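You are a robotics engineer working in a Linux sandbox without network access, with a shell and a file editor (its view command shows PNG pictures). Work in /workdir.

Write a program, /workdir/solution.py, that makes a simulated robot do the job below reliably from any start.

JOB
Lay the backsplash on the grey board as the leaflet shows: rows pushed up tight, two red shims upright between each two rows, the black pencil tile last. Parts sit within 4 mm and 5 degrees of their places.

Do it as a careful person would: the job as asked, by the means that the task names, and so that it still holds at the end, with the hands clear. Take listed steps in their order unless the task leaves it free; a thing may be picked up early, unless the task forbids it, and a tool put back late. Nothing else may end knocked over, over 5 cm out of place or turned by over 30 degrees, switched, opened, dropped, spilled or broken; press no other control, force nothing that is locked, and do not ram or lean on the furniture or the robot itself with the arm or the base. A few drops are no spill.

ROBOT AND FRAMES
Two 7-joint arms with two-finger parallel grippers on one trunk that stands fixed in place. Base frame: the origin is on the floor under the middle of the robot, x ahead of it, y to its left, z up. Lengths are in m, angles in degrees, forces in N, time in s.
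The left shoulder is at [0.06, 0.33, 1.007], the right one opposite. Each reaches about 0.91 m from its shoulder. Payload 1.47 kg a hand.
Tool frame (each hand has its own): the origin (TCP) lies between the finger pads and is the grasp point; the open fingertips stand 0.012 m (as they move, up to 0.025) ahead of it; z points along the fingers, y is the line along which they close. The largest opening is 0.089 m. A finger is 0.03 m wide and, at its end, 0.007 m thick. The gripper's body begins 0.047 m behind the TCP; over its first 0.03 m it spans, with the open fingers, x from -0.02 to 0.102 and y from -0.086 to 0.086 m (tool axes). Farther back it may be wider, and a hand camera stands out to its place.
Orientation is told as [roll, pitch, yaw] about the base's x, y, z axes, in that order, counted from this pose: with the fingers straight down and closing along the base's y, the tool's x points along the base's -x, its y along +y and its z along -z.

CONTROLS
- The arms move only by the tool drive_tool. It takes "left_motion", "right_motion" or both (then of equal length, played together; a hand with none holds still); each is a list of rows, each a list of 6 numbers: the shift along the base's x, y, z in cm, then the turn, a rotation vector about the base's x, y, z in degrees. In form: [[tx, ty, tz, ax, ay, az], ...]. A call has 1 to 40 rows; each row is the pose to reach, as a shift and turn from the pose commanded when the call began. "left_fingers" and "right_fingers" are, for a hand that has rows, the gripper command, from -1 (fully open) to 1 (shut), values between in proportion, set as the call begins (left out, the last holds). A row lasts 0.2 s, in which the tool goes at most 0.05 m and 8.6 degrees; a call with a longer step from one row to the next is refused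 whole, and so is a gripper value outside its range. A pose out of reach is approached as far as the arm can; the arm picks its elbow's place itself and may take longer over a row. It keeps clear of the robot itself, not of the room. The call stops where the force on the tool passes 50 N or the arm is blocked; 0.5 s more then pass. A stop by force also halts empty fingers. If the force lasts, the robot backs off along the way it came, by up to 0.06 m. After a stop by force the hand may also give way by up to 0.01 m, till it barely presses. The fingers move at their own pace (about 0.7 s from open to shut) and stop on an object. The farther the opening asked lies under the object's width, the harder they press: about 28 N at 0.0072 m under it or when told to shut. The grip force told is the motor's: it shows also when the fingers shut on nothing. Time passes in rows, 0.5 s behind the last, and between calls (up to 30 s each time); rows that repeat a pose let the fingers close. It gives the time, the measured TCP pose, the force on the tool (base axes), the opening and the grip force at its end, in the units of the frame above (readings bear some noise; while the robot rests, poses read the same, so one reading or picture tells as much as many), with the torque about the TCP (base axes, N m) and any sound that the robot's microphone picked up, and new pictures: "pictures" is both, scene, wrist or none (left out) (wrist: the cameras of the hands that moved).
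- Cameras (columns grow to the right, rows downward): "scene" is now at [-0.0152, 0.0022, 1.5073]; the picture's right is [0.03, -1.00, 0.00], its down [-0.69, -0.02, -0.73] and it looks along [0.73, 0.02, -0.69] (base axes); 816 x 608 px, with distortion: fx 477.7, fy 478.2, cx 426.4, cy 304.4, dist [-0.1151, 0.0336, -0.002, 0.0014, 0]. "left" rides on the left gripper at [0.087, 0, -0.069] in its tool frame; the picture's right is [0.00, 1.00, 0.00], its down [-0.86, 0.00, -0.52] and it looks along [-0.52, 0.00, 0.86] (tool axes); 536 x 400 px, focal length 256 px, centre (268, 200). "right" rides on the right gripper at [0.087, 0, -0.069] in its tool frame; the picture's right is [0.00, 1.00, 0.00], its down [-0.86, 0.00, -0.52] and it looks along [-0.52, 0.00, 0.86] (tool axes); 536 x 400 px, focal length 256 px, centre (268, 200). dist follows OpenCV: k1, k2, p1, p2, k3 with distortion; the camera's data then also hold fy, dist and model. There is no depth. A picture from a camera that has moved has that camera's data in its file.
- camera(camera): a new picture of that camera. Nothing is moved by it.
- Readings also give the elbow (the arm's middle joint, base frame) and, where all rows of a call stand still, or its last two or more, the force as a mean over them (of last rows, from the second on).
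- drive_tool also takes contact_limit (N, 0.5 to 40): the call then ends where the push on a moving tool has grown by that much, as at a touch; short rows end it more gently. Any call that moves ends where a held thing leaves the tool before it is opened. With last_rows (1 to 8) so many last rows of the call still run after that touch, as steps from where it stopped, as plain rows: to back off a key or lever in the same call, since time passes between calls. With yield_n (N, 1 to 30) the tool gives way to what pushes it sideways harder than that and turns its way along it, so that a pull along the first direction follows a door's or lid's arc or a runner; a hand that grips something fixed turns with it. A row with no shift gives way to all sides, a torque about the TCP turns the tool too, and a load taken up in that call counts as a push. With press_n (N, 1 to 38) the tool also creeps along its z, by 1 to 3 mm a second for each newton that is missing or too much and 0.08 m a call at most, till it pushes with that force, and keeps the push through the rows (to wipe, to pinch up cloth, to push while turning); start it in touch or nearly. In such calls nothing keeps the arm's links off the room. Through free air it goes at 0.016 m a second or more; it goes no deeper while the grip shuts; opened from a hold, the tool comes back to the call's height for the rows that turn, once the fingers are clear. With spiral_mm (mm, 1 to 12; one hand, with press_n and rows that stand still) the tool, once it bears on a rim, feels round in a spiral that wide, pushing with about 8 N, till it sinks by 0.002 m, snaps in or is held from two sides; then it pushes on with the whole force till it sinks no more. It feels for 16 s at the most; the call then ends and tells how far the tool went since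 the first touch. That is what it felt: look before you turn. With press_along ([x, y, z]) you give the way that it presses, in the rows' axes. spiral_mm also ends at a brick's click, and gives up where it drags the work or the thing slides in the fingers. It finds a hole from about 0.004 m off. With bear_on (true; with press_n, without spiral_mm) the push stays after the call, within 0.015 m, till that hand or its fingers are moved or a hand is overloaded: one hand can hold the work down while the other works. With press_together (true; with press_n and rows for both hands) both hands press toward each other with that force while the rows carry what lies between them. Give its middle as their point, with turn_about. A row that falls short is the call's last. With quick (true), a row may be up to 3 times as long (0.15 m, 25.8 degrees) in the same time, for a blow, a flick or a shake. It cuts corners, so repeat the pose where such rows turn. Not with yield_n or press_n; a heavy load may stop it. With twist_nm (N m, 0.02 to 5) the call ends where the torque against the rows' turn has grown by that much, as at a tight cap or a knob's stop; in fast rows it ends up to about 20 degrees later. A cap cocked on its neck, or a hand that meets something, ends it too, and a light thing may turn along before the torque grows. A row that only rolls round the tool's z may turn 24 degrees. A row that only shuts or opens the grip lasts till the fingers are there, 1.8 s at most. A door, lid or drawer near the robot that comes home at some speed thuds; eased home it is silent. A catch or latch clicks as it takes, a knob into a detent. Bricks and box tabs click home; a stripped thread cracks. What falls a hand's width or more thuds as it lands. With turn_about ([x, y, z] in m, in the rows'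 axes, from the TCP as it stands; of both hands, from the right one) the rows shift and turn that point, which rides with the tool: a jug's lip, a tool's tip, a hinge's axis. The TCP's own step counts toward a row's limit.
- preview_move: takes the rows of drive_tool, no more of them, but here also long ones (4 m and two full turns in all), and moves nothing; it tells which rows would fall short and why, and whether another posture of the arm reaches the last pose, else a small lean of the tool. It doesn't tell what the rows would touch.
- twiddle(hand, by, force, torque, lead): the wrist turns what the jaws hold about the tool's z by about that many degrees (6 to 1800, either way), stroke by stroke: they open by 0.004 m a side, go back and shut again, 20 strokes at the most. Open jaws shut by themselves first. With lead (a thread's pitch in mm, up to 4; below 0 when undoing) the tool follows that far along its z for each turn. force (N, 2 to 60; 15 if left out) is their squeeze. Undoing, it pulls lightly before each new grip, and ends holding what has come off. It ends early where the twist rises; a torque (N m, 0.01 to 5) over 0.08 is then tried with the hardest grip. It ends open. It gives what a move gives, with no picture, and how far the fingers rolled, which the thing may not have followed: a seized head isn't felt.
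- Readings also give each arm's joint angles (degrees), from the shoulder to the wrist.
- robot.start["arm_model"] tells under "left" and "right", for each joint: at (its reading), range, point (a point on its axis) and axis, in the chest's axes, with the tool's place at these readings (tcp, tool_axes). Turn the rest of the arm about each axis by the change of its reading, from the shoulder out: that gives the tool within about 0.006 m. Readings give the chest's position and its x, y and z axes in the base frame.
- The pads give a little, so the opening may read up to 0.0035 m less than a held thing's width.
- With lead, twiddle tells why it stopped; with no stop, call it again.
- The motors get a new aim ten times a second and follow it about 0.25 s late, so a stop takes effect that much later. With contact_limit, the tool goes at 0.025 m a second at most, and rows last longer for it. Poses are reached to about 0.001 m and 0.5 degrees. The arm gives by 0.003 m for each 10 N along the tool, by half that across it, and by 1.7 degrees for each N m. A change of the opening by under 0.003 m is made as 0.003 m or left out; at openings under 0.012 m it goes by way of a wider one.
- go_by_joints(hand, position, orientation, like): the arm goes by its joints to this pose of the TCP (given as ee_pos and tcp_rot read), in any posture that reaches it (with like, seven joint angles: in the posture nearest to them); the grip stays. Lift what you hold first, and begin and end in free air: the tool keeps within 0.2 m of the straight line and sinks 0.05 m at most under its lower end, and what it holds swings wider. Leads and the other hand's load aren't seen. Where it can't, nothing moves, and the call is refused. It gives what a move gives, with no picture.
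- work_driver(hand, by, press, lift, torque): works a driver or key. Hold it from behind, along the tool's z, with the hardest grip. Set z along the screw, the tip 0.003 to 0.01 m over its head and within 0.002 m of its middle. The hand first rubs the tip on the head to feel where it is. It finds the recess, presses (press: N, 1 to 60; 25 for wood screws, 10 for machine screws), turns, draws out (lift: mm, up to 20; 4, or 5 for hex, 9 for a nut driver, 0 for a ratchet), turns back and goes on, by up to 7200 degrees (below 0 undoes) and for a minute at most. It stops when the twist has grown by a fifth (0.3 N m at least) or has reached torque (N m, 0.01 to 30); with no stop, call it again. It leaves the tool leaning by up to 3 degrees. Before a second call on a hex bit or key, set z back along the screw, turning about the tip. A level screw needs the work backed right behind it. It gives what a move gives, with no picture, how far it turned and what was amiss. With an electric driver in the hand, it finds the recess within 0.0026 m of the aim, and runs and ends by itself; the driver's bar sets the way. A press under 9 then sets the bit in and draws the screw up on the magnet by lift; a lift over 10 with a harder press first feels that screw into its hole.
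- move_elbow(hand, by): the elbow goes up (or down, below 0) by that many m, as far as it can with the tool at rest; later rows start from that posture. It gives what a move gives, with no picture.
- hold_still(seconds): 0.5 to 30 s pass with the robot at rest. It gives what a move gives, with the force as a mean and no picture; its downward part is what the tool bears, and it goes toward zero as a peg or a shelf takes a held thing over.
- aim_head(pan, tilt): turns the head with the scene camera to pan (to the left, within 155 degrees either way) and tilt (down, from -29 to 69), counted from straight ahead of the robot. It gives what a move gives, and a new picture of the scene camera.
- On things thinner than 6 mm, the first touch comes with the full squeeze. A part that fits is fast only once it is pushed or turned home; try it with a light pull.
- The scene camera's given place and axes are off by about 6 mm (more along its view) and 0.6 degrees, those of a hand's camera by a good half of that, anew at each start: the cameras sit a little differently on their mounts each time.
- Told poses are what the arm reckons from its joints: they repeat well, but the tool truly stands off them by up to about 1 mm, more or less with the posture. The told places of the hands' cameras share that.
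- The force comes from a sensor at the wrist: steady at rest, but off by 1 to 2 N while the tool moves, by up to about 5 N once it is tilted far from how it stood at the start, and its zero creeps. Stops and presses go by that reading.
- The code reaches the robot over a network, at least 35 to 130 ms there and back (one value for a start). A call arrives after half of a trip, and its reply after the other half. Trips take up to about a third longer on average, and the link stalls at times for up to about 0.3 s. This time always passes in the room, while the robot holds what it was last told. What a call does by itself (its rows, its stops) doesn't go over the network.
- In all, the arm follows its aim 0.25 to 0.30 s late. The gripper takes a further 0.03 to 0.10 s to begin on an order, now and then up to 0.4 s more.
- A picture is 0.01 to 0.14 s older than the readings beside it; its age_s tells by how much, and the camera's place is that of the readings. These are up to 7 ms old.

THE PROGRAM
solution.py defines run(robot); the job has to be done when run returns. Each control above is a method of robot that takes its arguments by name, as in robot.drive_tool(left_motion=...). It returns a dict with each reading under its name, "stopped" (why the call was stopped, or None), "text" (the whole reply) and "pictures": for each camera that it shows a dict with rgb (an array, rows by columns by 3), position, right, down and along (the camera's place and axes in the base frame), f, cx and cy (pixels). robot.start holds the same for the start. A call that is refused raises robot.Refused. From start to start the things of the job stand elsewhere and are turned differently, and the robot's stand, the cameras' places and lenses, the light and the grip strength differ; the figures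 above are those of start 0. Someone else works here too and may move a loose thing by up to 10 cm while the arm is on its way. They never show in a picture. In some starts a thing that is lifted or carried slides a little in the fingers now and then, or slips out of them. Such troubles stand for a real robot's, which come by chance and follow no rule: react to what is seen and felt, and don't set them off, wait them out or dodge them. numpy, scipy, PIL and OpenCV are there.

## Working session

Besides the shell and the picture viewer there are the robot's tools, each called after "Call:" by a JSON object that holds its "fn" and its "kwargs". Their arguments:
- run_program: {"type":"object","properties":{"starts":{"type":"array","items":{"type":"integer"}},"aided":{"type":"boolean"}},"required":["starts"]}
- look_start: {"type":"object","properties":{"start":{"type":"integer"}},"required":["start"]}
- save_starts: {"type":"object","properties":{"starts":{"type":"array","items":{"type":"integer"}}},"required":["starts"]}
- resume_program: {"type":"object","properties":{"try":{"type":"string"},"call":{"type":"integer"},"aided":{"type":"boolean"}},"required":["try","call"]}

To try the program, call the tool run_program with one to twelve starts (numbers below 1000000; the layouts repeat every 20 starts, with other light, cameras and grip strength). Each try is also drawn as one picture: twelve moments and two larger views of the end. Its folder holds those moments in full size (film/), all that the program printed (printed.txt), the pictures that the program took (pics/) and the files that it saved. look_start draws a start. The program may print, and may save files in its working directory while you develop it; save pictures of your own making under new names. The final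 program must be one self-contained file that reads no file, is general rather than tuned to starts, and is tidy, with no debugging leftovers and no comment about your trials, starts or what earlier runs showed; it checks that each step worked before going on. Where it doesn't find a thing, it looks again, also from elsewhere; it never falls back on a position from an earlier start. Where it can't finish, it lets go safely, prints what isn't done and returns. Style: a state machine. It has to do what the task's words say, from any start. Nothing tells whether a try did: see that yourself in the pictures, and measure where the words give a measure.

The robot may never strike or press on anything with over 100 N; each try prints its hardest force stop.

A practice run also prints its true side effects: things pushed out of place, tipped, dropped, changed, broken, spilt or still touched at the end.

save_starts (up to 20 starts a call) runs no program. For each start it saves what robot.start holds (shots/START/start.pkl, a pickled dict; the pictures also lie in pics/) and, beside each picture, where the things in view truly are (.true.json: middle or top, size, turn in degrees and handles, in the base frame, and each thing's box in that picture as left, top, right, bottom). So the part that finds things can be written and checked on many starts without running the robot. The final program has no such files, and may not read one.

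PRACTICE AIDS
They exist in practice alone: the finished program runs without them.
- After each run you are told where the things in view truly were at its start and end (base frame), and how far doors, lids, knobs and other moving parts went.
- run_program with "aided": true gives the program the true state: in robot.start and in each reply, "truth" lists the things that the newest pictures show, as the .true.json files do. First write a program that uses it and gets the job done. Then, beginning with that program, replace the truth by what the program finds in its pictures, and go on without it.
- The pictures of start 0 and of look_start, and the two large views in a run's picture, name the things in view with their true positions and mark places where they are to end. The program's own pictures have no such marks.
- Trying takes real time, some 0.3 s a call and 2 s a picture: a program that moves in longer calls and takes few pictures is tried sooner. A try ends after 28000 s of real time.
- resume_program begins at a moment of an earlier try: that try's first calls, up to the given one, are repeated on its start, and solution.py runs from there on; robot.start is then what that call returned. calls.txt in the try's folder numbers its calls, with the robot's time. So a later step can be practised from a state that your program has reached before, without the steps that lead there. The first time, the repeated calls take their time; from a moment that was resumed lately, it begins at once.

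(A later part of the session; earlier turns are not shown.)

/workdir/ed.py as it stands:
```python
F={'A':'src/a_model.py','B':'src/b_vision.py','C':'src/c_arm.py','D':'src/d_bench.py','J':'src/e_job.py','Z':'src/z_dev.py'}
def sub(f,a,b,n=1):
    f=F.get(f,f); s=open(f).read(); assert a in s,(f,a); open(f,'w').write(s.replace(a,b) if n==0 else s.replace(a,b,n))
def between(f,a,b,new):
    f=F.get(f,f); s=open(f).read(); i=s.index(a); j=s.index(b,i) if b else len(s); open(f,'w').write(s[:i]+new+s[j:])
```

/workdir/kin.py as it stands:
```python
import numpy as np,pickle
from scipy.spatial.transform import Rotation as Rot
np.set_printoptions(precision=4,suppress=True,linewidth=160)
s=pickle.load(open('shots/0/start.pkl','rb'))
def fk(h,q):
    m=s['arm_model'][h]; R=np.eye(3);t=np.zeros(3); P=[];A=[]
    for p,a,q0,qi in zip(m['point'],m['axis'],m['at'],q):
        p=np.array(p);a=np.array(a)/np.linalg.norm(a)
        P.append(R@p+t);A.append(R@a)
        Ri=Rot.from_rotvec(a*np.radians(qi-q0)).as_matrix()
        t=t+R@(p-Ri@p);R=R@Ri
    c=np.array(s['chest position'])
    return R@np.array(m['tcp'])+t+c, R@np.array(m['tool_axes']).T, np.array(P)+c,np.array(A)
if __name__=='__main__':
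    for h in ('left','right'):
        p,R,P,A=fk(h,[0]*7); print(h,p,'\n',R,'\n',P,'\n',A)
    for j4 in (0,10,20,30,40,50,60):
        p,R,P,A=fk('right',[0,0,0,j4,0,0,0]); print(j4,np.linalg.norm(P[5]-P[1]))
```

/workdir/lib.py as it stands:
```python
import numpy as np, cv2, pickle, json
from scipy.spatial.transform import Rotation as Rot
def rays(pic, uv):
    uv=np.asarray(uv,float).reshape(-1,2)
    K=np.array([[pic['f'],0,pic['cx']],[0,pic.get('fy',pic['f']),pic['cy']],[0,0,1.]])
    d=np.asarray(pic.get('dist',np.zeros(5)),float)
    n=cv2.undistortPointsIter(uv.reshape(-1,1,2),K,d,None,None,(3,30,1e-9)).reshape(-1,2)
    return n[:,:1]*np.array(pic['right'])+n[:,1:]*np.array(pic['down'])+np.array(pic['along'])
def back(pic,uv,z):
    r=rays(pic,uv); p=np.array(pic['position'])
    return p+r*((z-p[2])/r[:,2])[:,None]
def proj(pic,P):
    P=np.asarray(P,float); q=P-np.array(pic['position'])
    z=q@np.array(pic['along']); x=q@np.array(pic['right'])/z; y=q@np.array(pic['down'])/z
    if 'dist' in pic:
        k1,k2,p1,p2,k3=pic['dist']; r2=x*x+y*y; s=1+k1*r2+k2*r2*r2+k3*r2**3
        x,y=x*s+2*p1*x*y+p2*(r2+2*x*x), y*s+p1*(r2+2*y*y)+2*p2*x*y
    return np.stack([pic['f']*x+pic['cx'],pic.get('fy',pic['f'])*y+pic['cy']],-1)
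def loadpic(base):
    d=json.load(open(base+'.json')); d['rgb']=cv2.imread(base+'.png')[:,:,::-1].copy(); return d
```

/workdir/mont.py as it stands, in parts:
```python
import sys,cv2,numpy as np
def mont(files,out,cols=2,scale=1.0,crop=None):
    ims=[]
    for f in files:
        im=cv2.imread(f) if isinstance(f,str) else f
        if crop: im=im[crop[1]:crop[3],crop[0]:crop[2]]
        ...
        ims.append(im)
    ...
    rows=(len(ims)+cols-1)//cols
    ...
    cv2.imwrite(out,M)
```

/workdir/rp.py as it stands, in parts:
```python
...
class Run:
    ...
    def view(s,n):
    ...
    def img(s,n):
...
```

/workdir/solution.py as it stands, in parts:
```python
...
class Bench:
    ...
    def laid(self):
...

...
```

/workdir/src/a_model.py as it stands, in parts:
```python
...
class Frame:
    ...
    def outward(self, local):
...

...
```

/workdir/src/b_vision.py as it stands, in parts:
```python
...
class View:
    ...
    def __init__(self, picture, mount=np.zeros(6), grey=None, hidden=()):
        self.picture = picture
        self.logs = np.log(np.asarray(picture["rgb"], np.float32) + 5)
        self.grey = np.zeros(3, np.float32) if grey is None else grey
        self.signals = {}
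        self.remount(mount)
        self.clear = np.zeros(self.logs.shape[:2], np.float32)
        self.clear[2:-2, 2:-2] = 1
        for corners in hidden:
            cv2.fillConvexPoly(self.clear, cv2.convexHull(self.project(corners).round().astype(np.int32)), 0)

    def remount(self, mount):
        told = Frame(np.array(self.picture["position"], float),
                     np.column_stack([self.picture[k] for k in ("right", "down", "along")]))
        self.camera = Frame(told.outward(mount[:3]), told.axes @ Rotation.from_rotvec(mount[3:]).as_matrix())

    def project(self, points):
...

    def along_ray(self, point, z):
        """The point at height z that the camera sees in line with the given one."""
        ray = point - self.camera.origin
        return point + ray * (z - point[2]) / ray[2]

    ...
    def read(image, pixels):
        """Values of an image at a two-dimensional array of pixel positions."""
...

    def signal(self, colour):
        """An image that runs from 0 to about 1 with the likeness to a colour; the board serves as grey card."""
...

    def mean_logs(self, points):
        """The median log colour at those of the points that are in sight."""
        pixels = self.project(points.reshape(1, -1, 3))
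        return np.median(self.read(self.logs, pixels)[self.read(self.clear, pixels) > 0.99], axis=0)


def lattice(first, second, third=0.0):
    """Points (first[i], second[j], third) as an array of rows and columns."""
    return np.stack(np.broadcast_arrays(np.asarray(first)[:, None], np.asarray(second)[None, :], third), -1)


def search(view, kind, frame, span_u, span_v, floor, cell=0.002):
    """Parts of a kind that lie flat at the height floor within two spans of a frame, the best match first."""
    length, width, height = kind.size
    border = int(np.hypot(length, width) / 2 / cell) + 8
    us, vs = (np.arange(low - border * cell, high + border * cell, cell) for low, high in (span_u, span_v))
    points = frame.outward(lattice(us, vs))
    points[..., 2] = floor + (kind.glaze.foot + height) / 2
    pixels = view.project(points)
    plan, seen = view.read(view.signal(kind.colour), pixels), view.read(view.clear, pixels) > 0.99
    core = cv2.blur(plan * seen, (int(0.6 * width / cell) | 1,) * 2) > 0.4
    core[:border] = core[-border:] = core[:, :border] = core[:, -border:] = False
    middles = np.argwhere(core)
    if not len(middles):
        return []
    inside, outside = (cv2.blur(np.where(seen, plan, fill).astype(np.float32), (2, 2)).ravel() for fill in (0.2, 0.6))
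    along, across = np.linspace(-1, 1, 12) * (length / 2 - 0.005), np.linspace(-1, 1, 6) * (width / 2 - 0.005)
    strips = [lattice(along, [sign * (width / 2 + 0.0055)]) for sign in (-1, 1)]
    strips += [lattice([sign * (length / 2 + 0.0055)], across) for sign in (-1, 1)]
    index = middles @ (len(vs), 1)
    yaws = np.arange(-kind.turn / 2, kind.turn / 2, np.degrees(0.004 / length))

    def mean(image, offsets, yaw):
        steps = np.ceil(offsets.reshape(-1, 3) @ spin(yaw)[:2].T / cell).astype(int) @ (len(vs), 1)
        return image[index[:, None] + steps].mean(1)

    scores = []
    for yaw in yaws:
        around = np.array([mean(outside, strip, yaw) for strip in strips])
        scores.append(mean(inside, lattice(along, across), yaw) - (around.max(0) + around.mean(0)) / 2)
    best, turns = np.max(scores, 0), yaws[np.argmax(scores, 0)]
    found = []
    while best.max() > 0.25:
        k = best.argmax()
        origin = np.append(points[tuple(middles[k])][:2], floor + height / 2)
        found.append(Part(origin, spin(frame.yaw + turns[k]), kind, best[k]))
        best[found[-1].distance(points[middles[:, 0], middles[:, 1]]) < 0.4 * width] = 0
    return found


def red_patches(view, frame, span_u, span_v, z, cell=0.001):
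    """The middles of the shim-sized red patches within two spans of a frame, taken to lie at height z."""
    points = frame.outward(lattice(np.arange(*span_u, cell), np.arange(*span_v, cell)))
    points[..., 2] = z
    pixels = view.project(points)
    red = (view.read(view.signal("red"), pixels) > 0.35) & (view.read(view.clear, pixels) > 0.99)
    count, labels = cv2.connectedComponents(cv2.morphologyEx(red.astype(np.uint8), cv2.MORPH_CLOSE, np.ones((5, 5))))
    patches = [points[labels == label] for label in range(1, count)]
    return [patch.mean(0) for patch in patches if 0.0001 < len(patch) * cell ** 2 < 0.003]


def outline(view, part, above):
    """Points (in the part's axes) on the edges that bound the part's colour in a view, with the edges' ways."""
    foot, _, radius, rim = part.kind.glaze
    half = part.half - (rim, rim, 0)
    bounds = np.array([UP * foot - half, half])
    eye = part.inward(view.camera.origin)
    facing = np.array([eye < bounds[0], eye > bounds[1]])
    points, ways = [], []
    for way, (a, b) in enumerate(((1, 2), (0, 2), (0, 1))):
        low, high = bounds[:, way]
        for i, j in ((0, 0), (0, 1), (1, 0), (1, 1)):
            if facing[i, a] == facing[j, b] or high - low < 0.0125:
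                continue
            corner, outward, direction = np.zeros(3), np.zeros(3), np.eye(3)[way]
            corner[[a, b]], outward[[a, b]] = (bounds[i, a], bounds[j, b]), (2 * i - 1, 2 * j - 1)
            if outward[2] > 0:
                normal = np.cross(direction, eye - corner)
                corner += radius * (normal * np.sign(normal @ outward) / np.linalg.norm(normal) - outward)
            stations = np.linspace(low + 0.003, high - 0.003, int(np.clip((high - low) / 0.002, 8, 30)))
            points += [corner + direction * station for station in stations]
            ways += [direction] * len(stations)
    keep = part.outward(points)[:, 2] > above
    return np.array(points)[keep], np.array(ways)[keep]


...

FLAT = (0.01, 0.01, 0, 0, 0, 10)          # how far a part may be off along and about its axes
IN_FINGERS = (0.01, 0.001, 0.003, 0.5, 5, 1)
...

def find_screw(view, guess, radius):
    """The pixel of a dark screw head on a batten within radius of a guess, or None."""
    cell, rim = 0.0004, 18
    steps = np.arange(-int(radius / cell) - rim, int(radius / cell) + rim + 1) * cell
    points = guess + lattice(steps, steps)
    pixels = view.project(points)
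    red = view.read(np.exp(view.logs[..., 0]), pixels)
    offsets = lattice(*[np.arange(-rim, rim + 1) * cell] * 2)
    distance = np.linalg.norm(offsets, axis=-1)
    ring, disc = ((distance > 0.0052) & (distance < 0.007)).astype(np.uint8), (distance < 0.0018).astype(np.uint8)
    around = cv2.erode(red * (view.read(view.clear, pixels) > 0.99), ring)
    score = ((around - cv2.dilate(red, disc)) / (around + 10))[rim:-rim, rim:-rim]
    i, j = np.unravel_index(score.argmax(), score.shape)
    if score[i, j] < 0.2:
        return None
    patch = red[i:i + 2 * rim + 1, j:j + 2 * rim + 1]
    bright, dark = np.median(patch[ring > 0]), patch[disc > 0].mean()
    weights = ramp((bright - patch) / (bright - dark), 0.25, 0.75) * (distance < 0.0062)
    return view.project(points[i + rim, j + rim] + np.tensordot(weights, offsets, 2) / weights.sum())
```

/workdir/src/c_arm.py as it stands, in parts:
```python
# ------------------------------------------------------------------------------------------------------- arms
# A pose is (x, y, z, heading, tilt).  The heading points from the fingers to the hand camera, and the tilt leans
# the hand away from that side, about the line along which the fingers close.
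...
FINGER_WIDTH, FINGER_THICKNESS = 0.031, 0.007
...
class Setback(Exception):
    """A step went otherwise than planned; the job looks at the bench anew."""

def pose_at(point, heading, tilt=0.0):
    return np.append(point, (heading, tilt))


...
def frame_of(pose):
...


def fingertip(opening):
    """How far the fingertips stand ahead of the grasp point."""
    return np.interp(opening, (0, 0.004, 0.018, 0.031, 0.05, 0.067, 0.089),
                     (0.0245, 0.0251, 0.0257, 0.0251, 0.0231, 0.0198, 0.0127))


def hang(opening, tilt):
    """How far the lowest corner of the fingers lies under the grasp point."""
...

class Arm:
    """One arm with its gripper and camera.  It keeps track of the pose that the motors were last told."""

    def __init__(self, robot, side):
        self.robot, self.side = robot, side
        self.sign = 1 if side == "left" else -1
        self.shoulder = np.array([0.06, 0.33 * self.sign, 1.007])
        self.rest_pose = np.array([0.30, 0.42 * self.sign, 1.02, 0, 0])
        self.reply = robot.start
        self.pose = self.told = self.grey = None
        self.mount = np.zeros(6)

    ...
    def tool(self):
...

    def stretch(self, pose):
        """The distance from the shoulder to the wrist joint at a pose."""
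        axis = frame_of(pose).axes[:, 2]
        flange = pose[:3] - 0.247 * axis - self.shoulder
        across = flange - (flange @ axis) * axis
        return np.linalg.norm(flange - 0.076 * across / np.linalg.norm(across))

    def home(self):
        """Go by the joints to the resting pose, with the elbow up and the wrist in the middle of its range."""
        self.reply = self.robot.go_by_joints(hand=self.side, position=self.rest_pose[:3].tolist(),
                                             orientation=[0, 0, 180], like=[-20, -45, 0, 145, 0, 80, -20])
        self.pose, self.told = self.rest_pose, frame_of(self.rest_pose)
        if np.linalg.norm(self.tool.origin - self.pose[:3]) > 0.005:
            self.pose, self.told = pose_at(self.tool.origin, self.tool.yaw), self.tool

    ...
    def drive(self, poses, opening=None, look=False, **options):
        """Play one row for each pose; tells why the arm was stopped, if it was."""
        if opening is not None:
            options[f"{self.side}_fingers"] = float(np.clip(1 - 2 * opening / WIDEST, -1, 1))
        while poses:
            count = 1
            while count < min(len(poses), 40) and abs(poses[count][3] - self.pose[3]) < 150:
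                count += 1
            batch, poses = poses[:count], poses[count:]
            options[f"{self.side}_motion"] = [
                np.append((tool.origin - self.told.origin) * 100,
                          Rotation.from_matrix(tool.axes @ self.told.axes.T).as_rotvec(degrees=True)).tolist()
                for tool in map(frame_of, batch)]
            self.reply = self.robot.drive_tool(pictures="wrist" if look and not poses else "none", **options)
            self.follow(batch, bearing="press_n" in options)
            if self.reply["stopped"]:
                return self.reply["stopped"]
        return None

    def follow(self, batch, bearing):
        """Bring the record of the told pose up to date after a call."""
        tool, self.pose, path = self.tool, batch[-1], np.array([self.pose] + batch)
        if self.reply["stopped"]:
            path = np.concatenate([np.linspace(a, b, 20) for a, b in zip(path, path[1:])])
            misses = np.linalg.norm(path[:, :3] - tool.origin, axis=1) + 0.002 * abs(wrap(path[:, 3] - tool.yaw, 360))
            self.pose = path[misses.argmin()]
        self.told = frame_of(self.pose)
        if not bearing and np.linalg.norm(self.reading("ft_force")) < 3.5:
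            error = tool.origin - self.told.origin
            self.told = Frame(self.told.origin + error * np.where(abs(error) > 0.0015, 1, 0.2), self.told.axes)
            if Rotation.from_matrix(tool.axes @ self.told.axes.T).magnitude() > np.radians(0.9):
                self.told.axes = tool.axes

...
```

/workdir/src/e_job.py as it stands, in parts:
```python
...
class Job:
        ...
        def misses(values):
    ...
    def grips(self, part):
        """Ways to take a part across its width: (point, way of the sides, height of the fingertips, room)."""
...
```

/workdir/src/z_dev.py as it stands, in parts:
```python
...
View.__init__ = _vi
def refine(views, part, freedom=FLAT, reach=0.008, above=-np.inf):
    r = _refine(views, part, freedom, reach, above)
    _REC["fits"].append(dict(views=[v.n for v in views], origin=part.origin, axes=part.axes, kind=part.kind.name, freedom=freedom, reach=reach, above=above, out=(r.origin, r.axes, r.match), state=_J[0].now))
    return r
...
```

```bash
cd /workdir && python3 - <<'E'
from rp import *
import os
ims=[]
for st in (21,23,25,26,28,29):
    R=Run(f'12.{st}'); n=[k for k in sorted(R.file) if 'scene' in R.file[k]][1]
    im=R.img(n); v=R.view(n)
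    for u in (0,0.15,0.3):
        for vv in (-0.7,-0.6,-0.45,-0.3,0.3,0.45,0.6,0.7):
            q=v.project(R.board.outward((u,vv,-0.011))); cv2.circle(im,tuple(int(a) for a in q),3,(0,0,255),-1)
    ims.append(cv2.resize(im,None,fx=0.75,fy=0.75,interpolation=cv2.INTER_AREA))
mont(ims,'v/a.png',3)
E
```

```text
(no output)
```

View /workdir/v/a.png

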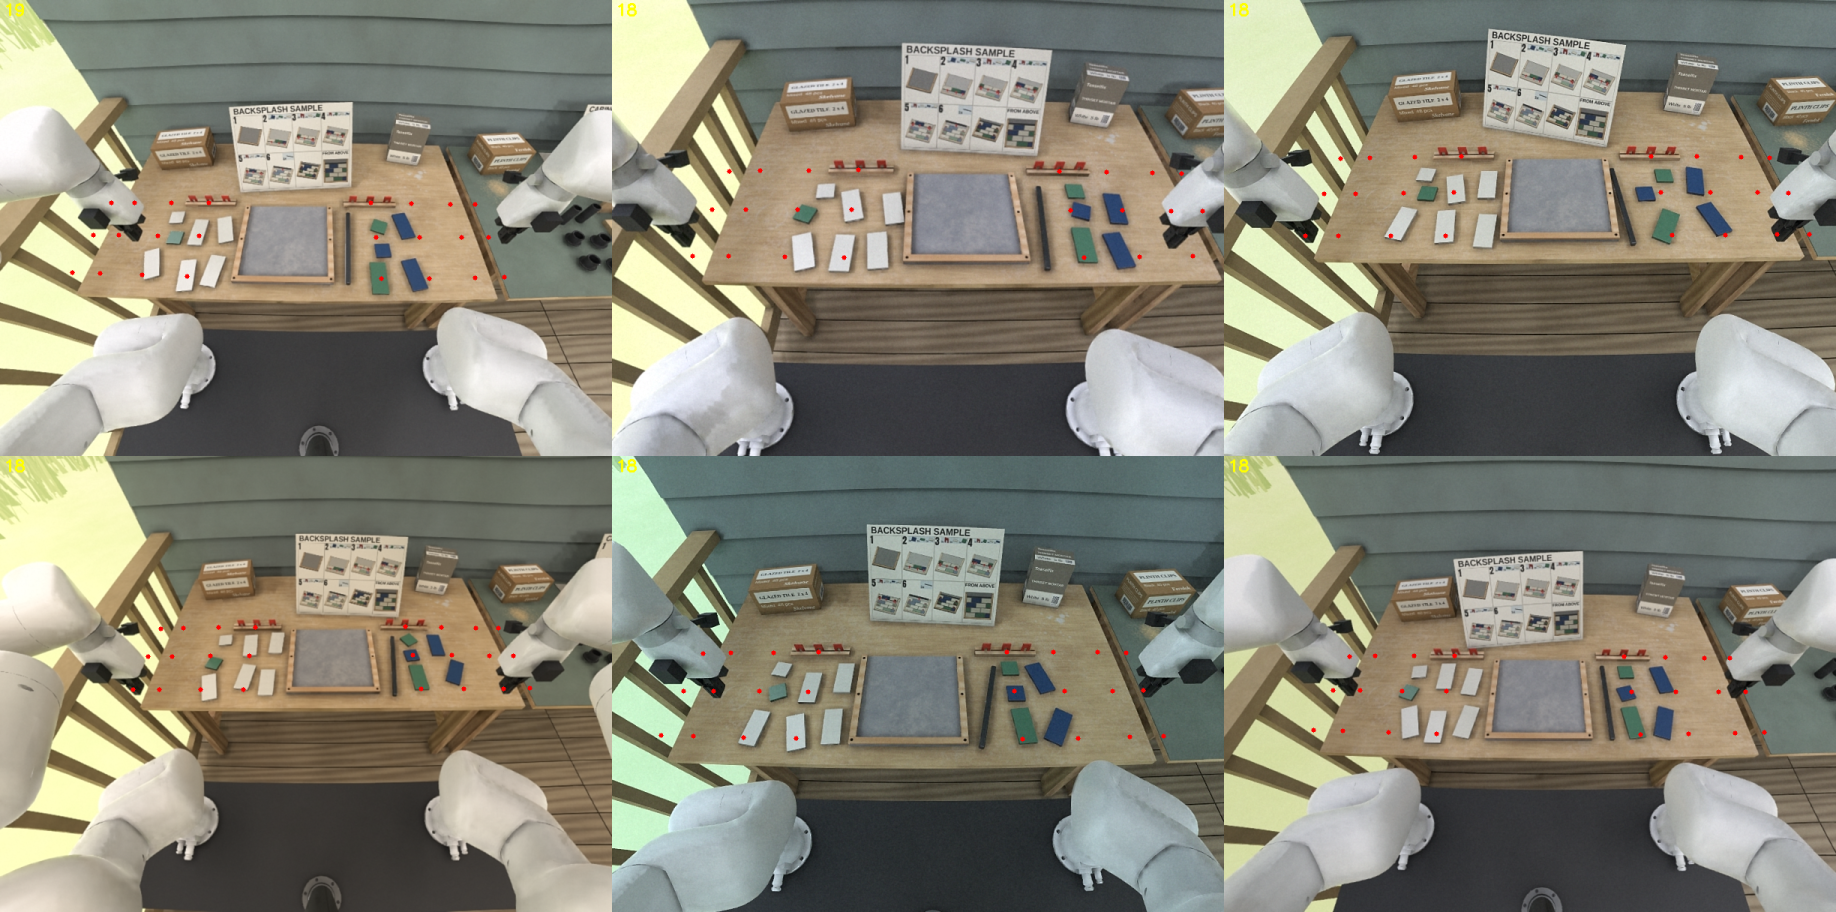

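```bash
cd /workdir && cat > t_ik.py <<'E'
from rp import *
import kin
m=kin.s['arm_model']['left']; rng=np.array(m['range']); print(rng.T)
def ik(q,pose):
    T=frame_of(pose)
    for it in range(60):
        p,R,P,A=kin.fk('left',q)
        e=np.append(T.origin-p,Rotation.from_matrix(T.axes@R.T).as_rotvec())
        if np.linalg.norm(e)<1e-4: break
        J=np.vstack([np.cross(A,p-P).T,A.T])
        q=np.clip(q+np.degrees(J.T@np.linalg.solve(J@J.T+1e-4*np.eye(6),e)),rng[:,0]+3,rng[:,1]-3)
    return q,np.linalg.norm(e)
for heading in (-90,-60,-30):
  for x,y in ((0.42,0.2),(0.42,0.45),(0.52,0.2),(0.52,0.45),(0.67,0.2),(0.67,0.45)):
    q=np.array([-20,-45,0,145,0,80,-20.]); a=np.array([0.3,0.42,1.02,0,0]); out=[]
    for b in (np.array([x,y,0.85,heading,0]),np.array([x,y,0.77,heading,-25]),np.array([x,y,0.80,heading,65])):
        for p in np.linspace(a,b,20): q,e=ik(q,p)
        a=b; out.append('%s e%.3f'%(q.round().astype(int),e))
    print(heading,x,y,*out[1:])
E
python3 t_ik.py
```

```text
[[-175. -116. -175.   -3. -175.  -95. -175.]
 [ 175.  118.  175.  181.  175.  178.  175.]]
-90 0.42 0.2 [ 18  15  12 135 -34  49 -34] e0.000 [ -24   20   13  140   69   66 -158] e0.000
-90 0.42 0.45 [  3   8 -14 148 -51  30 -55] e0.000 [ -37   35   -7  113   44   91 -160] e0.000
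-90 0.52 0.2 [ 20  27   5 116 -32  53 -42] e0.000 [ -47   40   42  123   51   53 -141] e0.000
-90 0.52 0.45 [ 11  22 -19 129 -35  33 -66] e0.000 [ -46   46   11   95   41   88 -145] e0.000
-90 0.67 0.2 [ 18  51   2  76 -28  65 -56] e0.000 [ -40   65   48   86   26   56 -117] e0.000
-90 0.67 0.45 [  6  44 -13  91 -23  46 -77] e0.000 [ -40   77   26   43   30   96 -122] e0.000
-60 0.42 0.2 [ 10  20  17 127 -23  58 -17] e0.000 [ -23   10   17  158  107   58 -167] e0.000
-60 0.42 0.45 [  0  13  -8 139 -32  43 -42] e0.000 [ -41   23   -8  135   65   76 -159] e0.000
-60 0.52 0.2 [ 13  33  11 105 -23  65 -23] e0.000 [ -80   74   74  147   30   -6 -122] e0.000
-60 0.52 0.45 [  4  27 -10 117 -24  49 -48] e0.000 [ -57   33   20  121   63   64 -148] e0.000
-60 0.67 0.2 [ 15  63   6  53 -22  85 -35] e0.000 [-60  76  68 117   8   6 -97] e0.000
-60 0.67 0.45 [  1  53  -7  73 -18  68 -55] e0.000 [ -60   57   41   94   43   51 -125] e0.000
-30 0.42 0.2 [  0  23  22 123 -13  61   2] e0.000 [   5    2    6  169  160   56 -172] e0.079
-30 0.42 0.45 [ -8  17  -3 130 -19  53 -26] e0.000 [ -39   12   -8  154   96   64 -164] e0.000
-30 0.52 0.2 [  4  37  17  99 -15  71  -2] e0.000 [-29  48  31 153 -22 -68 -30] e0.000
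-30 0.52 0.45 [ -5  32  -4 107 -15  62 -29] e0.000 [ -74   26   40  139  100   44 -162] e0.000
-30 0.67 0.2 [ 16  81  -6  19  -1 105 -17] e0.008 [-159  -32  166  120  146   43 -156] e0.000
-30 0.67 0.45 [ -4  65  -3  49 -12  87 -33] e0.000 [ -83   76   70  120   22   -5 -107] e0.000
```

```bash
cd /workdir && mkdir -p old && cp -r src old/src_run12 && cat > src/a_model.py <<'E'
"""Lay the backsplash sample on the grey board with two arms.

The head camera finds the board and the parts.  Each hand camera is calibrated on the board's screws and then
measures every part before the grip and after the release.  A row is laid a finger's width from the one before it,
two shims go into that gap, and the row is pushed up tight and measured.  The pencil tile comes last.

A part that was moved or has slipped from the fingers is searched for and looked at from three sides.  If it lies
askew or in the way, it is first put down on a free spot of the table; a fallen shim is stood on its legs there.

Lengths are in metres, angles in degrees.  Board coordinates: u runs away from the inner face of the near batten,
v to the left of the board's middle, h upward from the grey face.
"""
from collections import Counter, namedtuple
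from dataclasses import dataclass, replace
from enum import Enum, auto
from itertools import cycle, product

import cv2
import numpy as np
from scipy.optimize import least_squares
from scipy.spatial.transform import Rotation

# ---------------------------------------------------------------------------------------------------- the kit

# How a part's colour shows: the height down to which the sides have it, the doubt in that height, the radius of the
# upper edges, and the width of the bare rim around it.
Glaze = namedtuple("Glaze", "foot doubt radius rim")
# size: length, width, height.  turn: the angle after which the outline is the same again.
# depth: how far below the upper face the fingertips go.
Kind = namedtuple("Kind", "name colour size glaze turn depth", defaults=(180, 0.0075))

FULL, HALF = (0.105, 0.050, 0.010), (0.050, 0.050, 0.010)
GLAZES = {"white": Glaze(0.008, 0.003, 0.0025, 0.0),
          "green": Glaze(0.0055, 0.003, 0.0025, 0.0),
          "blue": Glaze(0.0055, 0.003, 0.0025, 0.0)}
WHITE, GREEN, BLUE = (Kind(f"{c} tile", c, FULL, glaze) for c, glaze in GLAZES.items())
WHITE_HALF, GREEN_HALF, BLUE_HALF = (Kind(f"{c} half tile", c, HALF, glaze, 90) for c, glaze in GLAZES.items())
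PENCIL = Kind("pencil tile", "black", (0.269, 0.016, 0.016), Glaze(0.004, 0.004, 0.006, 0.001), depth=0.0125)
TILES = (WHITE, GREEN, BLUE, WHITE_HALF, GREEN_HALF, BLUE_HALF, PENCIL)
BOARD = Kind("board", "grey", (0.275, 0.271, 0.011), Glaze(0.011, 0.0, 0.0, 0.0))

# A shim is shaped like a U and stands on its legs.  When it lies flat, its first axis points to the legs' ends.
SHIM = Kind("shim", "red", (0.026, 0.0044, 0.040), Glaze(0.0, 0.0, 0.0, 0.0), depth=0.018)
FLAT_SHIM = SHIM._replace(size=(0.040, 0.026, 0.0044), depth=0.0037)
CORNERS = np.array(list(product((-1, 1), repeat=3)))
SHIM_BLOCKS = np.array([CORNERS * (0.004, 0.0022, 0.020) + (-0.009, 0, 0),
                        CORNERS * (0.004, 0.0022, 0.020) + (0.009, 0, 0),
                        CORNERS * (0.013, 0.0022, 0.007) + (0, 0, 0.013)])

# The leaflet's rows, from the near batten on: each tile with the v of its middle.
ROWS = (((WHITE, 0.0825), (GREEN, -0.0275), (BLUE_HALF, -0.110)),
        ((GREEN_HALF, 0.110), (WHITE, 0.0275), (WHITE, -0.0825)),
        ((BLUE, 0.0825), (WHITE, -0.0275), (GREEN_HALF, -0.110)),
        ((WHITE_HALF, 0.110), (BLUE, 0.0275), (WHITE, -0.0825)))
SHIM_V = 0.110
JOINT = SHIM.size[1]
PITCH = FULL[1] + JOINT

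BOARD_HEIGHT = 0.751          # nominal; each hand feels for the true height
BATTEN_WIDTH, BATTEN_HEIGHT = 0.018, 0.008
SCREWS = np.array([(u, v, 0.0085) for u in (-0.009, 0.130, 0.2605) for v in (-0.1445, 0.1445)])
RACK, RACK_FLOOR = (0.028, 0.164, 0.022), 0.004

UP = np.array([0.0, 0.0, 1.0])


def spin(angle, axis="z"):
    return Rotation.from_euler(axis, angle, degrees=True).as_matrix()


def wrap(angle, period):
    return (angle + period / 2) % period - period / 2


def lattice(first, second, third=0.0):
    """Points (first[i], second[j], third) as an array of rows and columns."""
    return np.stack(np.broadcast_arrays(np.asarray(first)[:, None], np.asarray(second)[None, :], third), -1)


@dataclass(eq=False)
class Frame:
    """A place and three axes (the columns of a matrix)."""
    origin: np.ndarray
    axes: np.ndarray

    def outward(self, local):
        return np.asarray(local) @ self.axes.T + self.origin

    def inward(self, points):
        return (np.asarray(points) - self.origin) @ self.axes

    @property
    def yaw(self):
        return np.degrees(np.arctan2(self.axes[1, 0], self.axes[0, 0]))


@dataclass(eq=False)
class Part(Frame):
    """A part of the kit, with the origin in its middle; match tells how well the pictures bore it out."""
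    kind: Kind
    match: float = 0.9

    @property
    def half(self):
        return np.array(self.kind.size) / 2

    @property
    def top(self):
        """The height of the highest corner."""
        return self.origin[2] + abs(self.axes[2]) @ self.half

    @property
    def footprint(self):
        """Points all over the part, a little above its underside."""
        along, across = np.linspace(-1, 1, 21) * self.half[0], np.linspace(-1, 1, 7) * self.half[1]
        return self.outward(lattice(along, across, 0.004 - self.half[2]))

    def distance(self, points):
        """Distance of points from the part's outline seen from above; negative inside."""
        flat = np.array(points, float)
        flat[..., 2] = self.origin[2]
        beyond = np.abs(self.inward(flat)[..., :2]) - self.half[:2]
        return np.linalg.norm(np.maximum(beyond, 0), axis=-1) + np.minimum(beyond.max(-1), 0)

    def resting_on(self, floor):
        """The same part, level on a floor."""
        return replace(self, origin=np.append(self.origin[:2], floor + self.half[2]), axes=spin(self.yaw))


def as_it_lies(shim):
    """A shim in any attitude, described such that the fingers can take it from above by two edges that are level."""
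    slopes = abs(shim.axes[2])
    if shim.axes[2, 2] > 0.9:
        return shim
    closing = 0 if slopes[0] < max(slopes[2], 0.1) else 2
    along, upward = sorted({0, 1, 2} - {closing}, key=lambda axis: slopes[axis])
    first, third = -shim.axes[:, along], shim.axes[:, upward] * np.sign(shim.axes[2, upward])
    size = tuple(SHIM.size[axis] for axis in (along, closing, upward))
    kind = FLAT_SHIM if size == FLAT_SHIM.size else SHIM._replace(size=size, depth=min(0.84 * size[2], 0.0075))
    return replace(shim, axes=np.column_stack([first, np.cross(third, first), third]), kind=kind)

E
python3 - <<'E'
from ed import *
between('B','        self.clear = np.zeros(self.logs','    def remount','''        self.clear = np.zeros(self.logs.shape[:2], np.float32)
        self.clear[2:-2, 2:-2] = 1
        self.clear[self.silhouette(hidden) > 0] = 0

''')
sub('B','''    def along_ray(self''','''    def silhouette(self, blocks):
        """A mask of the pixels that some blocks take up, each given by its corners."""
        mask = np.zeros(self.clear.shape, np.uint8)
        for corners in blocks:
            cv2.fillConvexPoly(mask, cv2.convexHull((4 * self.project(corners)).astype(np.int32)), 1, shift=2)
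        return mask

    def along_ray(self''')
sub('B','''    def mean_logs(self''','''    def unexplained(self, colour, known):
        """The signal of a colour, apart from what the known parts account for."""
        blocks = [part.outward(CORNERS * (part.half + 0.003)) for part in known if part.kind.colour == colour]
        return self.signal(colour) * self.clear * (1 - self.silhouette(blocks))

    def mean_logs(self''')
between('B','def lattice(','    core = cv2.blur','''def search(view, kind, frame, span_u, span_v, floor, known=(), cell=0.002):
    """Further parts of a kind that lie flat at the height floor within two spans of a frame, the best first."""
    length, width, height = kind.size
    border = int(np.hypot(length, width) / 2 / cell) + 8
    us, vs = (np.arange(low - border * cell, high + border * cell, cell) for low, high in (span_u, span_v))
    points = frame.outward(lattice(us, vs))
    points[..., 2] = floor + (kind.glaze.foot + height) / 2
    pixels = view.project(points)
    plan, seen = view.read(view.signal(kind.colour), pixels), view.read(view.clear, pixels) > 0.99
    fresh = view.read(view.unexplained(kind.colour, known), pixels)
''')
sub('B','''    inside, outside = (cv2.blur(np.where(seen, plan, fill).astype(np.float32), (2, 2)).ravel() for fill in (0.2, 0.6))
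''','''    inside, outside = (cv2.blur(np.where(seen, image, fill).astype(np.float32), (2, 2)).ravel()
                       for image, fill in (((plan + 3 * fresh) / 4, 0.2), (fresh, 0.6)))
''')
sub('B','while best.max() > 0.25:','while best.max() > 0.28:')
between('B','def red_patches(','def outline(','''def red_patches(view, frame, span_u, span_v, z, known=(), cell=0.001):
    """The middles of further shim-sized red patches within two spans of a frame, taken to lie at height z."""
    points = frame.outward(lattice(np.arange(*span_u, cell), np.arange(*span_v, cell)))
    points[..., 2] = z
    red = view.read(view.unexplained("red", known), view.project(points)) > 0.35
    count, labels = cv2.connectedComponents(cv2.morphologyEx(red.astype(np.uint8), cv2.MORPH_CLOSE, np.ones((5, 5))))
    patches = sorted((points[labels == label] for label in range(1, count)), key=len, reverse=True)
    return [patch.mean(0) for patch in patches if 0.0001 < len(patch) * cell ** 2 < 0.003]


''')
between('B','FLAT = (0.01','def refine(','''# How far a part may be off along and about its own axes.
FLAT, UNTURNED = (0.01, 0.01, 0, 0, 0, 10), (0.01, 0.01, 0, 0, 0, 0)
LEANING, ANY_WAY = (0.008, 0.002, 0, 6, 0, 2), (0.01, 0.01, 0.01, 10, 10, 10)


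''')
sub('B','''def find_screw(''','''def best_match(parts):
    return max(parts, key=lambda part: part.match, default=None)


def fit_standing(views, shim, above):
    """Fit a shim that stands on its legs and may lean either way; only what is above a height is in sight."""
    foot = shim.outward((0, 0, 0.005 - shim.half[2]))
    leans = [spin(shim.yaw) @ spin(lean, "x") for lean in (0, -18, 18)]
    return best_match(refine(views, Part(foot + axes[:, 2] * (shim.half[2] - 0.005), axes, SHIM), LEANING, above=above)
                      for axes in leans)


def red_masks(views, near, known):
    """In each view, the red pixels about a point that belong to none of the known shims."""
    return [(view.unexplained("red", known) > 0.5) * view.silhouette([near + 0.045 * CORNERS]) for view in views]


def triangulate(views, masks, near):
    """The point in line with the middles of the masks."""
    middles = [np.argwhere(mask).mean(0)[::-1] for mask in masks]
    return least_squares(lambda point: np.ravel([view.project(point) for view in views] - np.array(middles)),
                         near, x_scale=0.001).x


def fit_fallen(views, masks, middle):
    """The shim, in whatever attitude, whose silhouettes agree best with the masks, and how well they do."""
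    areas = [cv2.countNonZero(mask) for mask in masks]

    def overlap(shim):
        drawn = [view.silhouette(shim.outward(SHIM_BLOCKS)) for view in views]
        shared = [cv2.countNonZero(mask & shape) for mask, shape in zip(masks, drawn)]
        return sum(shared) / (sum(areas) + sum(map(cv2.countNonZero, drawn)) - sum(shared))

    attitudes = Rotation.from_quat(np.random.default_rng(0).normal(size=(1500, 4))).as_matrix()
    trials = sorted((Part(middle - 0.002 * axes[:, 2], axes, SHIM) for axes in attitudes), key=overlap)
    best = max((refine(views, trial, ANY_WAY, 0.005) for trial in trials[-12:]), key=overlap)
    best = max((best, replace(best, axes=best.axes * (-1, 1, -1))), key=overlap)
    return best, overlap(best)


def find_screw(''')

# arms
between('C','# A pose is','WIDEST','''# A pose is (x, y, z, heading, tilt, roll).  The heading points from the fingers to the hand camera.  The tilt leans
# the hand away from that side, about the line along which the fingers close, and the roll leans it along that line.

''')
between('C','def pose_at(','def fingertip(','''def pose_at(point, heading, tilt=0.0, roll=0.0):
    return np.append(point, (heading, tilt, roll))


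def shifted(pose, by):
    return pose + pose_at(by, 0)


def raised(pose, by):
    return shifted(pose, by * UP)


def at_height(pose, z):
    return raised(pose, z - pose[2])


def tool_frame(position, orientation):
    return Frame(np.array(position, float),
                 Rotation.from_euler("xyz", orientation, degrees=True).as_matrix() * (-1, 1, -1))


def frame_of(pose):
    return tool_frame(pose[:3], (pose[5], pose[4], pose[3] + 180))


def pose_of(tool):
    roll, tilt, yaw = Rotation.from_matrix(tool.axes * (-1, 1, -1)).as_euler("xyz", degrees=True)
    return pose_at(tool.origin, wrap(yaw - 180, 360), tilt, roll)


''')
sub('C','''class Arm:''','''def pose_on(tips, opening, tilt):
    """The pose that has the lowest corner of the fingers in the plane of a frame, heading along its first axis."""
    return pose_of(Frame(tips.outward(hang(opening, tilt) * UP), tips.axes @ frame_of(pose_at(UP, 0, tilt)).axes))


class Arm:''')
sub('C','''np.array([0.30, 0.42 * self.sign, 1.02, 0, 0])''','''pose_at((0.30, 0.42 * self.sign, 1.02), 0)''')
sub('C','''self.pose, self.told = pose_at(self.tool.origin, self.tool.yaw), self.tool''','''self.pose, self.told = pose_of(self.tool), self.tool''')
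sub('C','''    def stretch(self, pose):''','''    def handy(self, heading):
        """Of a heading and its opposite, the one that suits the wrist."""
        return wrap(heading + 20 * self.sign, 180) - 20 * self.sign

    def stretch(self, pose):''')
sub('C','''            misses = np.linalg.norm(path[:, :3] - tool.origin, axis=1) + 0.002 * abs(wrap(path[:, 3] - tool.yaw, 360))
            self.pose = path[misses.argmin()]
''','''            misses = wrap(path - pose_of(tool), 360) * np.repeat((1, 0.002), 3)
            self.pose = path[np.linalg.norm(misses, axis=1).argmin()]
''')
sub('C','''            if self.reply["stopped"]:
                return self.reply["stopped"]
''','''            if "left the tool" in (self.reply["stopped"] or ""):
                raise Setback(f"a part slipped from the {self.side} hand")
            if self.reply["stopped"]:
                return self.reply["stopped"]
''')
E
cat > src/d_bench.py <<'E'
# ------------------------------------------------------------------------------------------------------ bench

FINGER_GAP = 0.011            # a row is laid this far from the one before it, which leaves room for a finger
SHIM_PLAY = 0.0026            # a shim goes into a gap this much wider than itself, where it cannot topple
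SPAN_U, SPAN_V = (-0.07, 0.36), (-0.62, 0.62)
LEAST_ROOM, AMPLE_ROOM = FINGER_THICKNESS + 0.0035, FINGER_THICKNESS + 0.011
# The corners of the hand camera and of the gripper's body, in the tool's frame.
HAND_CORNERS = np.array([(x, sign * y, z) for sign in (-1, 1) for x, y, z in
                         ((0.105, 0.03, -0.045), (0.115, 0.03, -0.09), (0.02, 0.08, -0.047), (-0.02, 0.08, -0.047))])


@dataclass(eq=False)
class Slot:
    """A part's place in the pattern.  The part is first set down slack farther from the near batten."""
    kind: Kind
    row: int
    u: float
    v: float
    slack: float
    part: Part = None
    pushed_to: float = None
    checked: bool = False
    corrections: int = 0

    @property
    def at_end(self):
        return abs(self.v) + self.kind.size[0] / 2 > SHIM_V

    @property
    def backed(self):
        """Whether something stops the part when it is pushed: the batten, a shim or, for the pencil, the last row."""
        return self.row == 0 or self.at_end

    def fill(self, part, pushed_to=None):
        self.part, self.pushed_to, self.checked = part, pushed_to, False

    def __str__(self):
        return f"{self.kind.name} of row {self.row + 1} at {self.v * 1000:+.0f} mm"


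def pattern():
    """The slots row by row, in the order of the work; the pencil tile makes a row of its own."""
    rows = []
    for row, tiles in enumerate(ROWS):
        near = row * PITCH
        slots = [Slot(kind, row, near + FULL[1] / 2, v, FINGER_GAP - JOINT * (row > 0)) for kind, v in tiles]
        if row:
            slots += [Slot(SHIM, row, near - JOINT / 2, v, SHIM_PLAY / 2) for v in (SHIM_V, -SHIM_V)]
        rows.append(slots)
    far = len(ROWS) * PITCH - JOINT
    return rows + [[Slot(PENCIL, len(ROWS), far + PENCIL.size[1] / 2, 0.0, FINGER_GAP)]]


class Bench:
    """What is known of the bench: the board, the racks, the loose parts, the filled slots and the failed grips."""

    def __init__(self, board):
        self.board = board
        self.rows = pattern()
        self.slots = [slot for row in self.rows for slot in row]
        self.loose, self.racks, self.failed_grips = [], {}, []

    # -- what stands where

    @property
    def table(self):
        return self.board.origin[2] - BOARD.size[2]

    @property
    def parts(self):
        return self.loose + [slot.part for slot in self.slots if slot.part]

    def block(self, u, v, length, width, height):
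        """A fixed thing that stands on the table."""
        middle = self.board.outward((u, v, height / 2 - BOARD.size[2]))
        return Part(middle, self.board.axes, Kind("fixture", None, (length, width, height), None))

    @property
    def things(self):
        """The table, the board with its battens, the racks and the parts."""
        (length, width, height), wide = BOARD.size, BATTEN_WIDTH
        battens = [self.block((length - wide) / 2, sign * (width + wide) / 2, length + wide, wide,
                              height + BATTEN_HEIGHT) for sign in (-1, 1)]
        battens.append(self.block(-wide / 2, 0, wide, width, height + BATTEN_HEIGHT))
        flats = [self.block(0, 0, 2.0, 2.0, 0), self.block(length / 2, 0, length, width, height)]
        return flats + battens + list(self.racks.values()) + self.parts

    def floor(self, point):
        """The height of the highest thing under a point."""
        return max(thing.top for thing in self.things if thing.distance(point) < 0)

    def over_board(self, point):
        return self.block(BOARD.size[0] / 2, 0, *BOARD.size).distance(point) < 0

    def standing_shim(self, point):
        """A shim that stands along the rows at a point: in a rack, on the board or on the table."""
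        racked = any(rack.distance(point) < 0 for rack in self.racks.values())
        floor = self.table + RACK_FLOOR * racked + BOARD.size[2] * self.over_board(point)
        return Part(point, spin(self.board.yaw + 90), SHIM).resting_on(floor)

    def missing(self):
        """The kinds of which fewer parts are known than the pattern asks for."""
        short = Counter(slot.kind.name for slot in self.slots) - Counter(part.kind.name for part in self.parts)
        return [kind for kind in (*TILES, SHIM) if short[kind.name]]

    def strayed(self, part):
        """Whether a loose part has toppled, rests on another thing or is in the way on the board."""
        if part.kind in TILES:
            return part.top > self.table + part.kind.size[2] + 0.003
        return part.kind is not SHIM or self.over_board(part.origin)

    def admit(self, part):
        """Take note of a part that was found; if it lies all but in its place, it counts as laid."""
        for row in self.rows:
            for slot in row:
                if not slot.part and slot.kind is part.kind and self.fits(slot, part):
                    return slot.fill(part)
            if not all(slot.part for slot in row):
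                break
        return self.loose.append(part)

    # -- the pattern

    def target(self, slot, slack=0.0):
        """The slot's part as it is to lie."""
        return Part(self.board.outward((slot.u + slack, slot.v, slot.kind.size[2] / 2)),
                    spin(self.board.yaw + 90), slot.kind)

    def error(self, slot, part=None):
        """How far a part, or else the slot's own, is from the slot's place: along u, along v and in yaw."""
        part = part or slot.part
        u, v, _ = self.board.inward(part.origin)
        return u - slot.u, v - slot.v, wrap(part.yaw - self.board.yaw - 90, slot.kind.turn)

    def fits(self, slot, part):
        """Whether a part lies on the board so near a slot's place that a push or a shift brings it there."""
        u, v, yaw = self.error(slot, part)
        least = -0.006 if slot.kind is SHIM else 2 * self.aim(slot) - SHIM_PLAY
        return least < u < 0.015 and abs(v) < 0.01 and abs(yaw) < 6 and part.top < self.target(slot).top + 0.002

    def aim(self, slot):
        """How far short of its place a tile is to be pushed for now: it leaves a gap until its shim is in."""
        waiting = any(other.kind is SHIM and not other.part and abs(other.v - slot.v) < slot.kind.size[0] / 2
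                      for other in self.rows[slot.row])
        return SHIM_PLAY if waiting else 0.0

    def open_behind(self, slot):
        return not any(other.part for other in self.slots if other.row > slot.row)

    def lane(self, slot):
        """The range of v within which a slot's tile fits between the battens and its laid neighbours."""
        low, high = -BOARD.size[1] / 2, BOARD.size[1] / 2
        for other in self.rows[slot.row]:
            if other.part and other is not slot and other.kind is not SHIM and slot.kind is not SHIM:
                v = self.board.inward(other.part.origin)[1]
                if other.v > slot.v:
                    high = min(high, v - other.part.half[0])
                else:
                    low = max(low, v + other.part.half[0])
        return low + slot.kind.size[0] / 2, high - slot.kind.size[0] / 2

    # -- room for the hand

    def clearance(self, points, apart_from=None):
        """Distances, seen from above, of some points from all that rises above them; fingers thicken farther up."""
        distances = [np.ones(points.shape[:-1])]
        for thing in self.things:
            rise = thing.top - points[..., 2]
            if thing is not apart_from and rise.max() > 0.002:
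                bulge = np.interp(rise, (0.0076, 0.008, 0.036, 0.045), (0, 0.007, 0.007, 0.016))
                distances.append(np.where(rise > 0.002, thing.distance(points) - bulge, 1))
        return np.min(distances, 0)

    def room(self, part, tips):
        """The free width beside a part, on its worse side, for fingertips that go down to a frame."""
        if any(np.linalg.norm(tips.origin - failed.origin) < 0.006 and abs(tips.axes[:, 1] @ failed.axes[:, 1]) > 0.98
               for failed in self.failed_grips):
            return 0.0
        along, widths = np.linspace(-1, 1, 13) * (FINGER_WIDTH / 2 + 0.002), np.arange(0, AMPLE_ROOM, 0.0005)
        sides = np.array([lattice(along, sign * (part.half[1] + widths)) for sign in (-1, 1)])
        free = self.clearance(tips.outward(sides), part).min((0, 1)) > 0
        return AMPLE_ROOM if free.all() else widths[free.argmin()]

    def hand_is_clear(self, pose):
        """Whether the hand stays above all things, and in front of the leaflet, which leans back behind the board."""
        corners = frame_of(pose).outward(HAND_CORNERS)
        u, v, h = self.board.inward(corners).T
        if np.any((u > 0.328 + h / 2) & (abs(v) < 0.27)):
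            return False
        return h.min() > SHIM.size[2] + 0.005 or self.clearance(corners - 0.005 * UP).min() > 0

    def free_spots(self, kind, yaw, sign, span_v):
        """A part laid at spots on one side of the table: first those with ample room, and of these the nearest."""
        us, vs = np.arange(kind.size[0] / 2 - 0.01, 0.201, 0.015), sign * np.arange(*span_v, 0.015)
        spots = [Part(point, spin(yaw), kind).resting_on(self.table)
                 for point in self.board.outward(lattice(us, vs)).reshape(-1, 3)]
        rooms = self.clearance(np.array([spot.footprint for spot in spots])).min((1, 2))
        ways = np.linalg.norm([spot.origin - self.board.outward((0.13, 0, 0)) for spot in spots], axis=1)
        return [spots[k] for k in np.argsort(ways / 50 - np.minimum(rooms, 0.035))]

E
```

```text
(no output)
```

```bash
cd /workdir && cat > t_chk.py <<'E'
import re,sys,glob,numpy as np
rows=[]
for f in sum([glob.glob(f'runs/{int(r):03d}_*/log.txt') for r in sys.argv[1:]],[]):
    st=None
    for l in open(f):
        if l[0].isupper(): st=l.split()[0]
        m=re.match(r'  (check|laid) (.*) uvh \[(.*?)\] rpy \[(.*?)\] m([\d.]+) err \[(.*?)\]',l)
        if m: rows.append((st,m[2],np.array(m[4].split(),float),float(m[5]),np.array(m[6].split(),float)))
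np.set_printoptions(precision=1,suppress=True,linewidth=170)
for st in ('INSPECT','PUSH','CHECK'):
    for k in sorted({r[1] for r in rows}):
        s=[r for r in rows if r[0]==st and r[1]==k]
        if s:
            e=np.array([r[4] for r in s]); t=np.array([r[2][:2] for r in s])
            print(st,'%-16s'%k,len(s),'match min %.2f'%min(r[3] for r in s),'err min',e.min(0),'max',e.max(0),'sd',e.std(0),*(('lean',t.min(0),t.max(0)) if k=='shim' else ()))
E
python3 t_chk.py 12; cat t_err.py | head -40
```

```text
INSPECT blue half tile   8 match min 1.00 err min [10.9 -0.6 -0.6] max [12.1  2.2  0. ] sd [0.3 0.7 0.2]
INSPECT blue tile        14 match min 0.85 err min [ 6.  -2.3 -0.2] max [7.7 0.6 0.5] sd [0.4 0.8 0.2]
INSPECT green half tile  15 match min 0.97 err min [ 5.8 -1.3 -1.1] max [8.1 1.6 0.7] sd [0.6 0.7 0.4]
INSPECT green tile       8 match min 0.77 err min [10.6 -1.7 -0.3] max [11.8  0.1  0.3] sd [0.4 0.7 0.2]
INSPECT pencil tile      6 match min 0.87 err min [10.7 -3.3 -0.4] max [12.   0.6  0.6] sd [0.4 1.2 0.3]
INSPECT shim             42 match min 0.83 err min [-4.5 -1.1 -2.5] max [4.5 0.9 2.7] sd [2.3 0.5 1.3] lean [-21.6  -0.7] [20.2  0.9]
INSPECT white half tile  7 match min 1.00 err min [ 5.7 -1.4 -0.4] max [7.9 1.3 0.7] sd [0.8 0.9 0.4]
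INSPECT white tile       38 match min 1.00 err min [ 5.3 -1.8 -0.7] max [12.2  3.5  0.5] sd [2.  1.3 0.3]
PUSH blue half tile   8 match min 0.00 err min [ 0. -0.  0.] max [ 1.1 -0.   0. ] sd [0.4 0.  0. ]
PUSH blue tile        20 match min 0.00 err min [0. 0. 0.] max [2.9 0.  0. ] sd [1.1 0.  0. ]
PUSH green half tile  30 match min 0.00 err min [ 0. -0.  0.] max [ 2.9 -0.   0. ] sd [1.2 0.  0. ]
PUSH green tile       8 match min 0.00 err min [-0. -0.  0.] max [ 1.6 -0.   0. ] sd [0.5 0.  0. ]
PUSH pencil tile      6 match min 0.00 err min [ 0.4 -0.   0. ] max [ 2. -0.  0.] sd [0.5 0.  0. ]
PUSH white half tile  13 match min 0.00 err min [0. 0. 0.] max [3.2 0.  0. ] sd [1.2 0.  0. ]
PUSH white tile       52 match min 0.00 err min [ 0. -0.  0.] max [ 3.1 -0.   0. ] sd [1.2 0.  0. ]
CHECK blue half tile   35 match min 0.72 err min [-0.8 -0.5 -0.4] max [1.6 1.2 0.7] sd [0.5 0.4 0.3]
CHECK blue tile        31 match min 0.95 err min [-1.9 -0.6 -1.1] max [1.5 2.1 1. ] sd [0.7 0.6 0.4]
CHECK green half tile  46 match min 0.73 err min [-1.3 -1.2 -1. ] max [1.1 1.1 0.7] sd [0.5 0.6 0.3]
CHECK green tile       35 match min 1.00 err min [-1.3 -4.2 -1.1] max [ 1.1 -1.1  0.7] sd [0.5 0.9 0.3]
CHECK pencil tile      6 match min 0.95 err min [ 0.3  0.1 -0.3] max [1.3 1.1 0.1] sd [0.4 0.3 0.1]
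CHECK shim             116 match min 0.95 err min [-1.3 -1.6 -5.6] max [1.3 3.1 7.7] sd [0.4 0.8 3.9] lean [-2.3 -1.9] [3.9 1.7]
CHECK white half tile  12 match min 0.81 err min [-0.5 -0.7 -0.8] max [1.4 1.3 0.7] sd [0.5 0.8 0.4]
CHECK white tile       120 match min 0.78 err min [-2.  -1.4 -0.8] max [1.  3.  1.3] sd [0.6 1.1 0.4]
from rp import *
import collections
def cases(runs,states):
    out=[]
    for r in runs:
        R=Run(r); done=set()
        for f in R.fits:
            n=f['views'][0]
            if f['state'] not in states or f['kind']=='pencil tile' or n not in R.file: continue
            if f['state'] in('approach','carry') and n in done: continue
            done.add(n)
            T=[t for t in R.rec['views'][f['views'][-1]]['truth'] if t['name'].replace('tile shim','shim')==f['kind']]
            if not T: continue
            t=min(T,key=lambda t:np.linalg.norm(t['centre']-f['origin']))
            if np.linalg.norm(t['centre']-f['origin'])>0.012: continue
            out.append((r,R,f,t))
    return out
if __name__=='__main__':
    E=collections.defaultdict(list)
    for r,R,f,t in cases(sys.argv[2:],sys.argv[1].split(',')):
        vs=[R.view(n) for n in f['views']]; q=refine(vs,R.part(f),f['freedom'],f['reach'],f['above'])
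        e=(q.origin-t['centre'])*1000; c=-vs[0].camera.axes[:,1]*(1,1,0); c/=np.linalg.norm(c)
        E[f['state'],q.kind.colour].append((e@c,np.cross(c,e)[2],e[2],wrap(q.yaw-t['yaw'],90),q.match))
    for k in sorted(E):
        a=np.array(E[k]); print(k,len(a),'mean',a.mean(0).round(2),'sd',a.std(0).round(2),'max',abs(a[:,:4]).max(0).round(1),'minmatch %.2f'%a[:,4].min())
```

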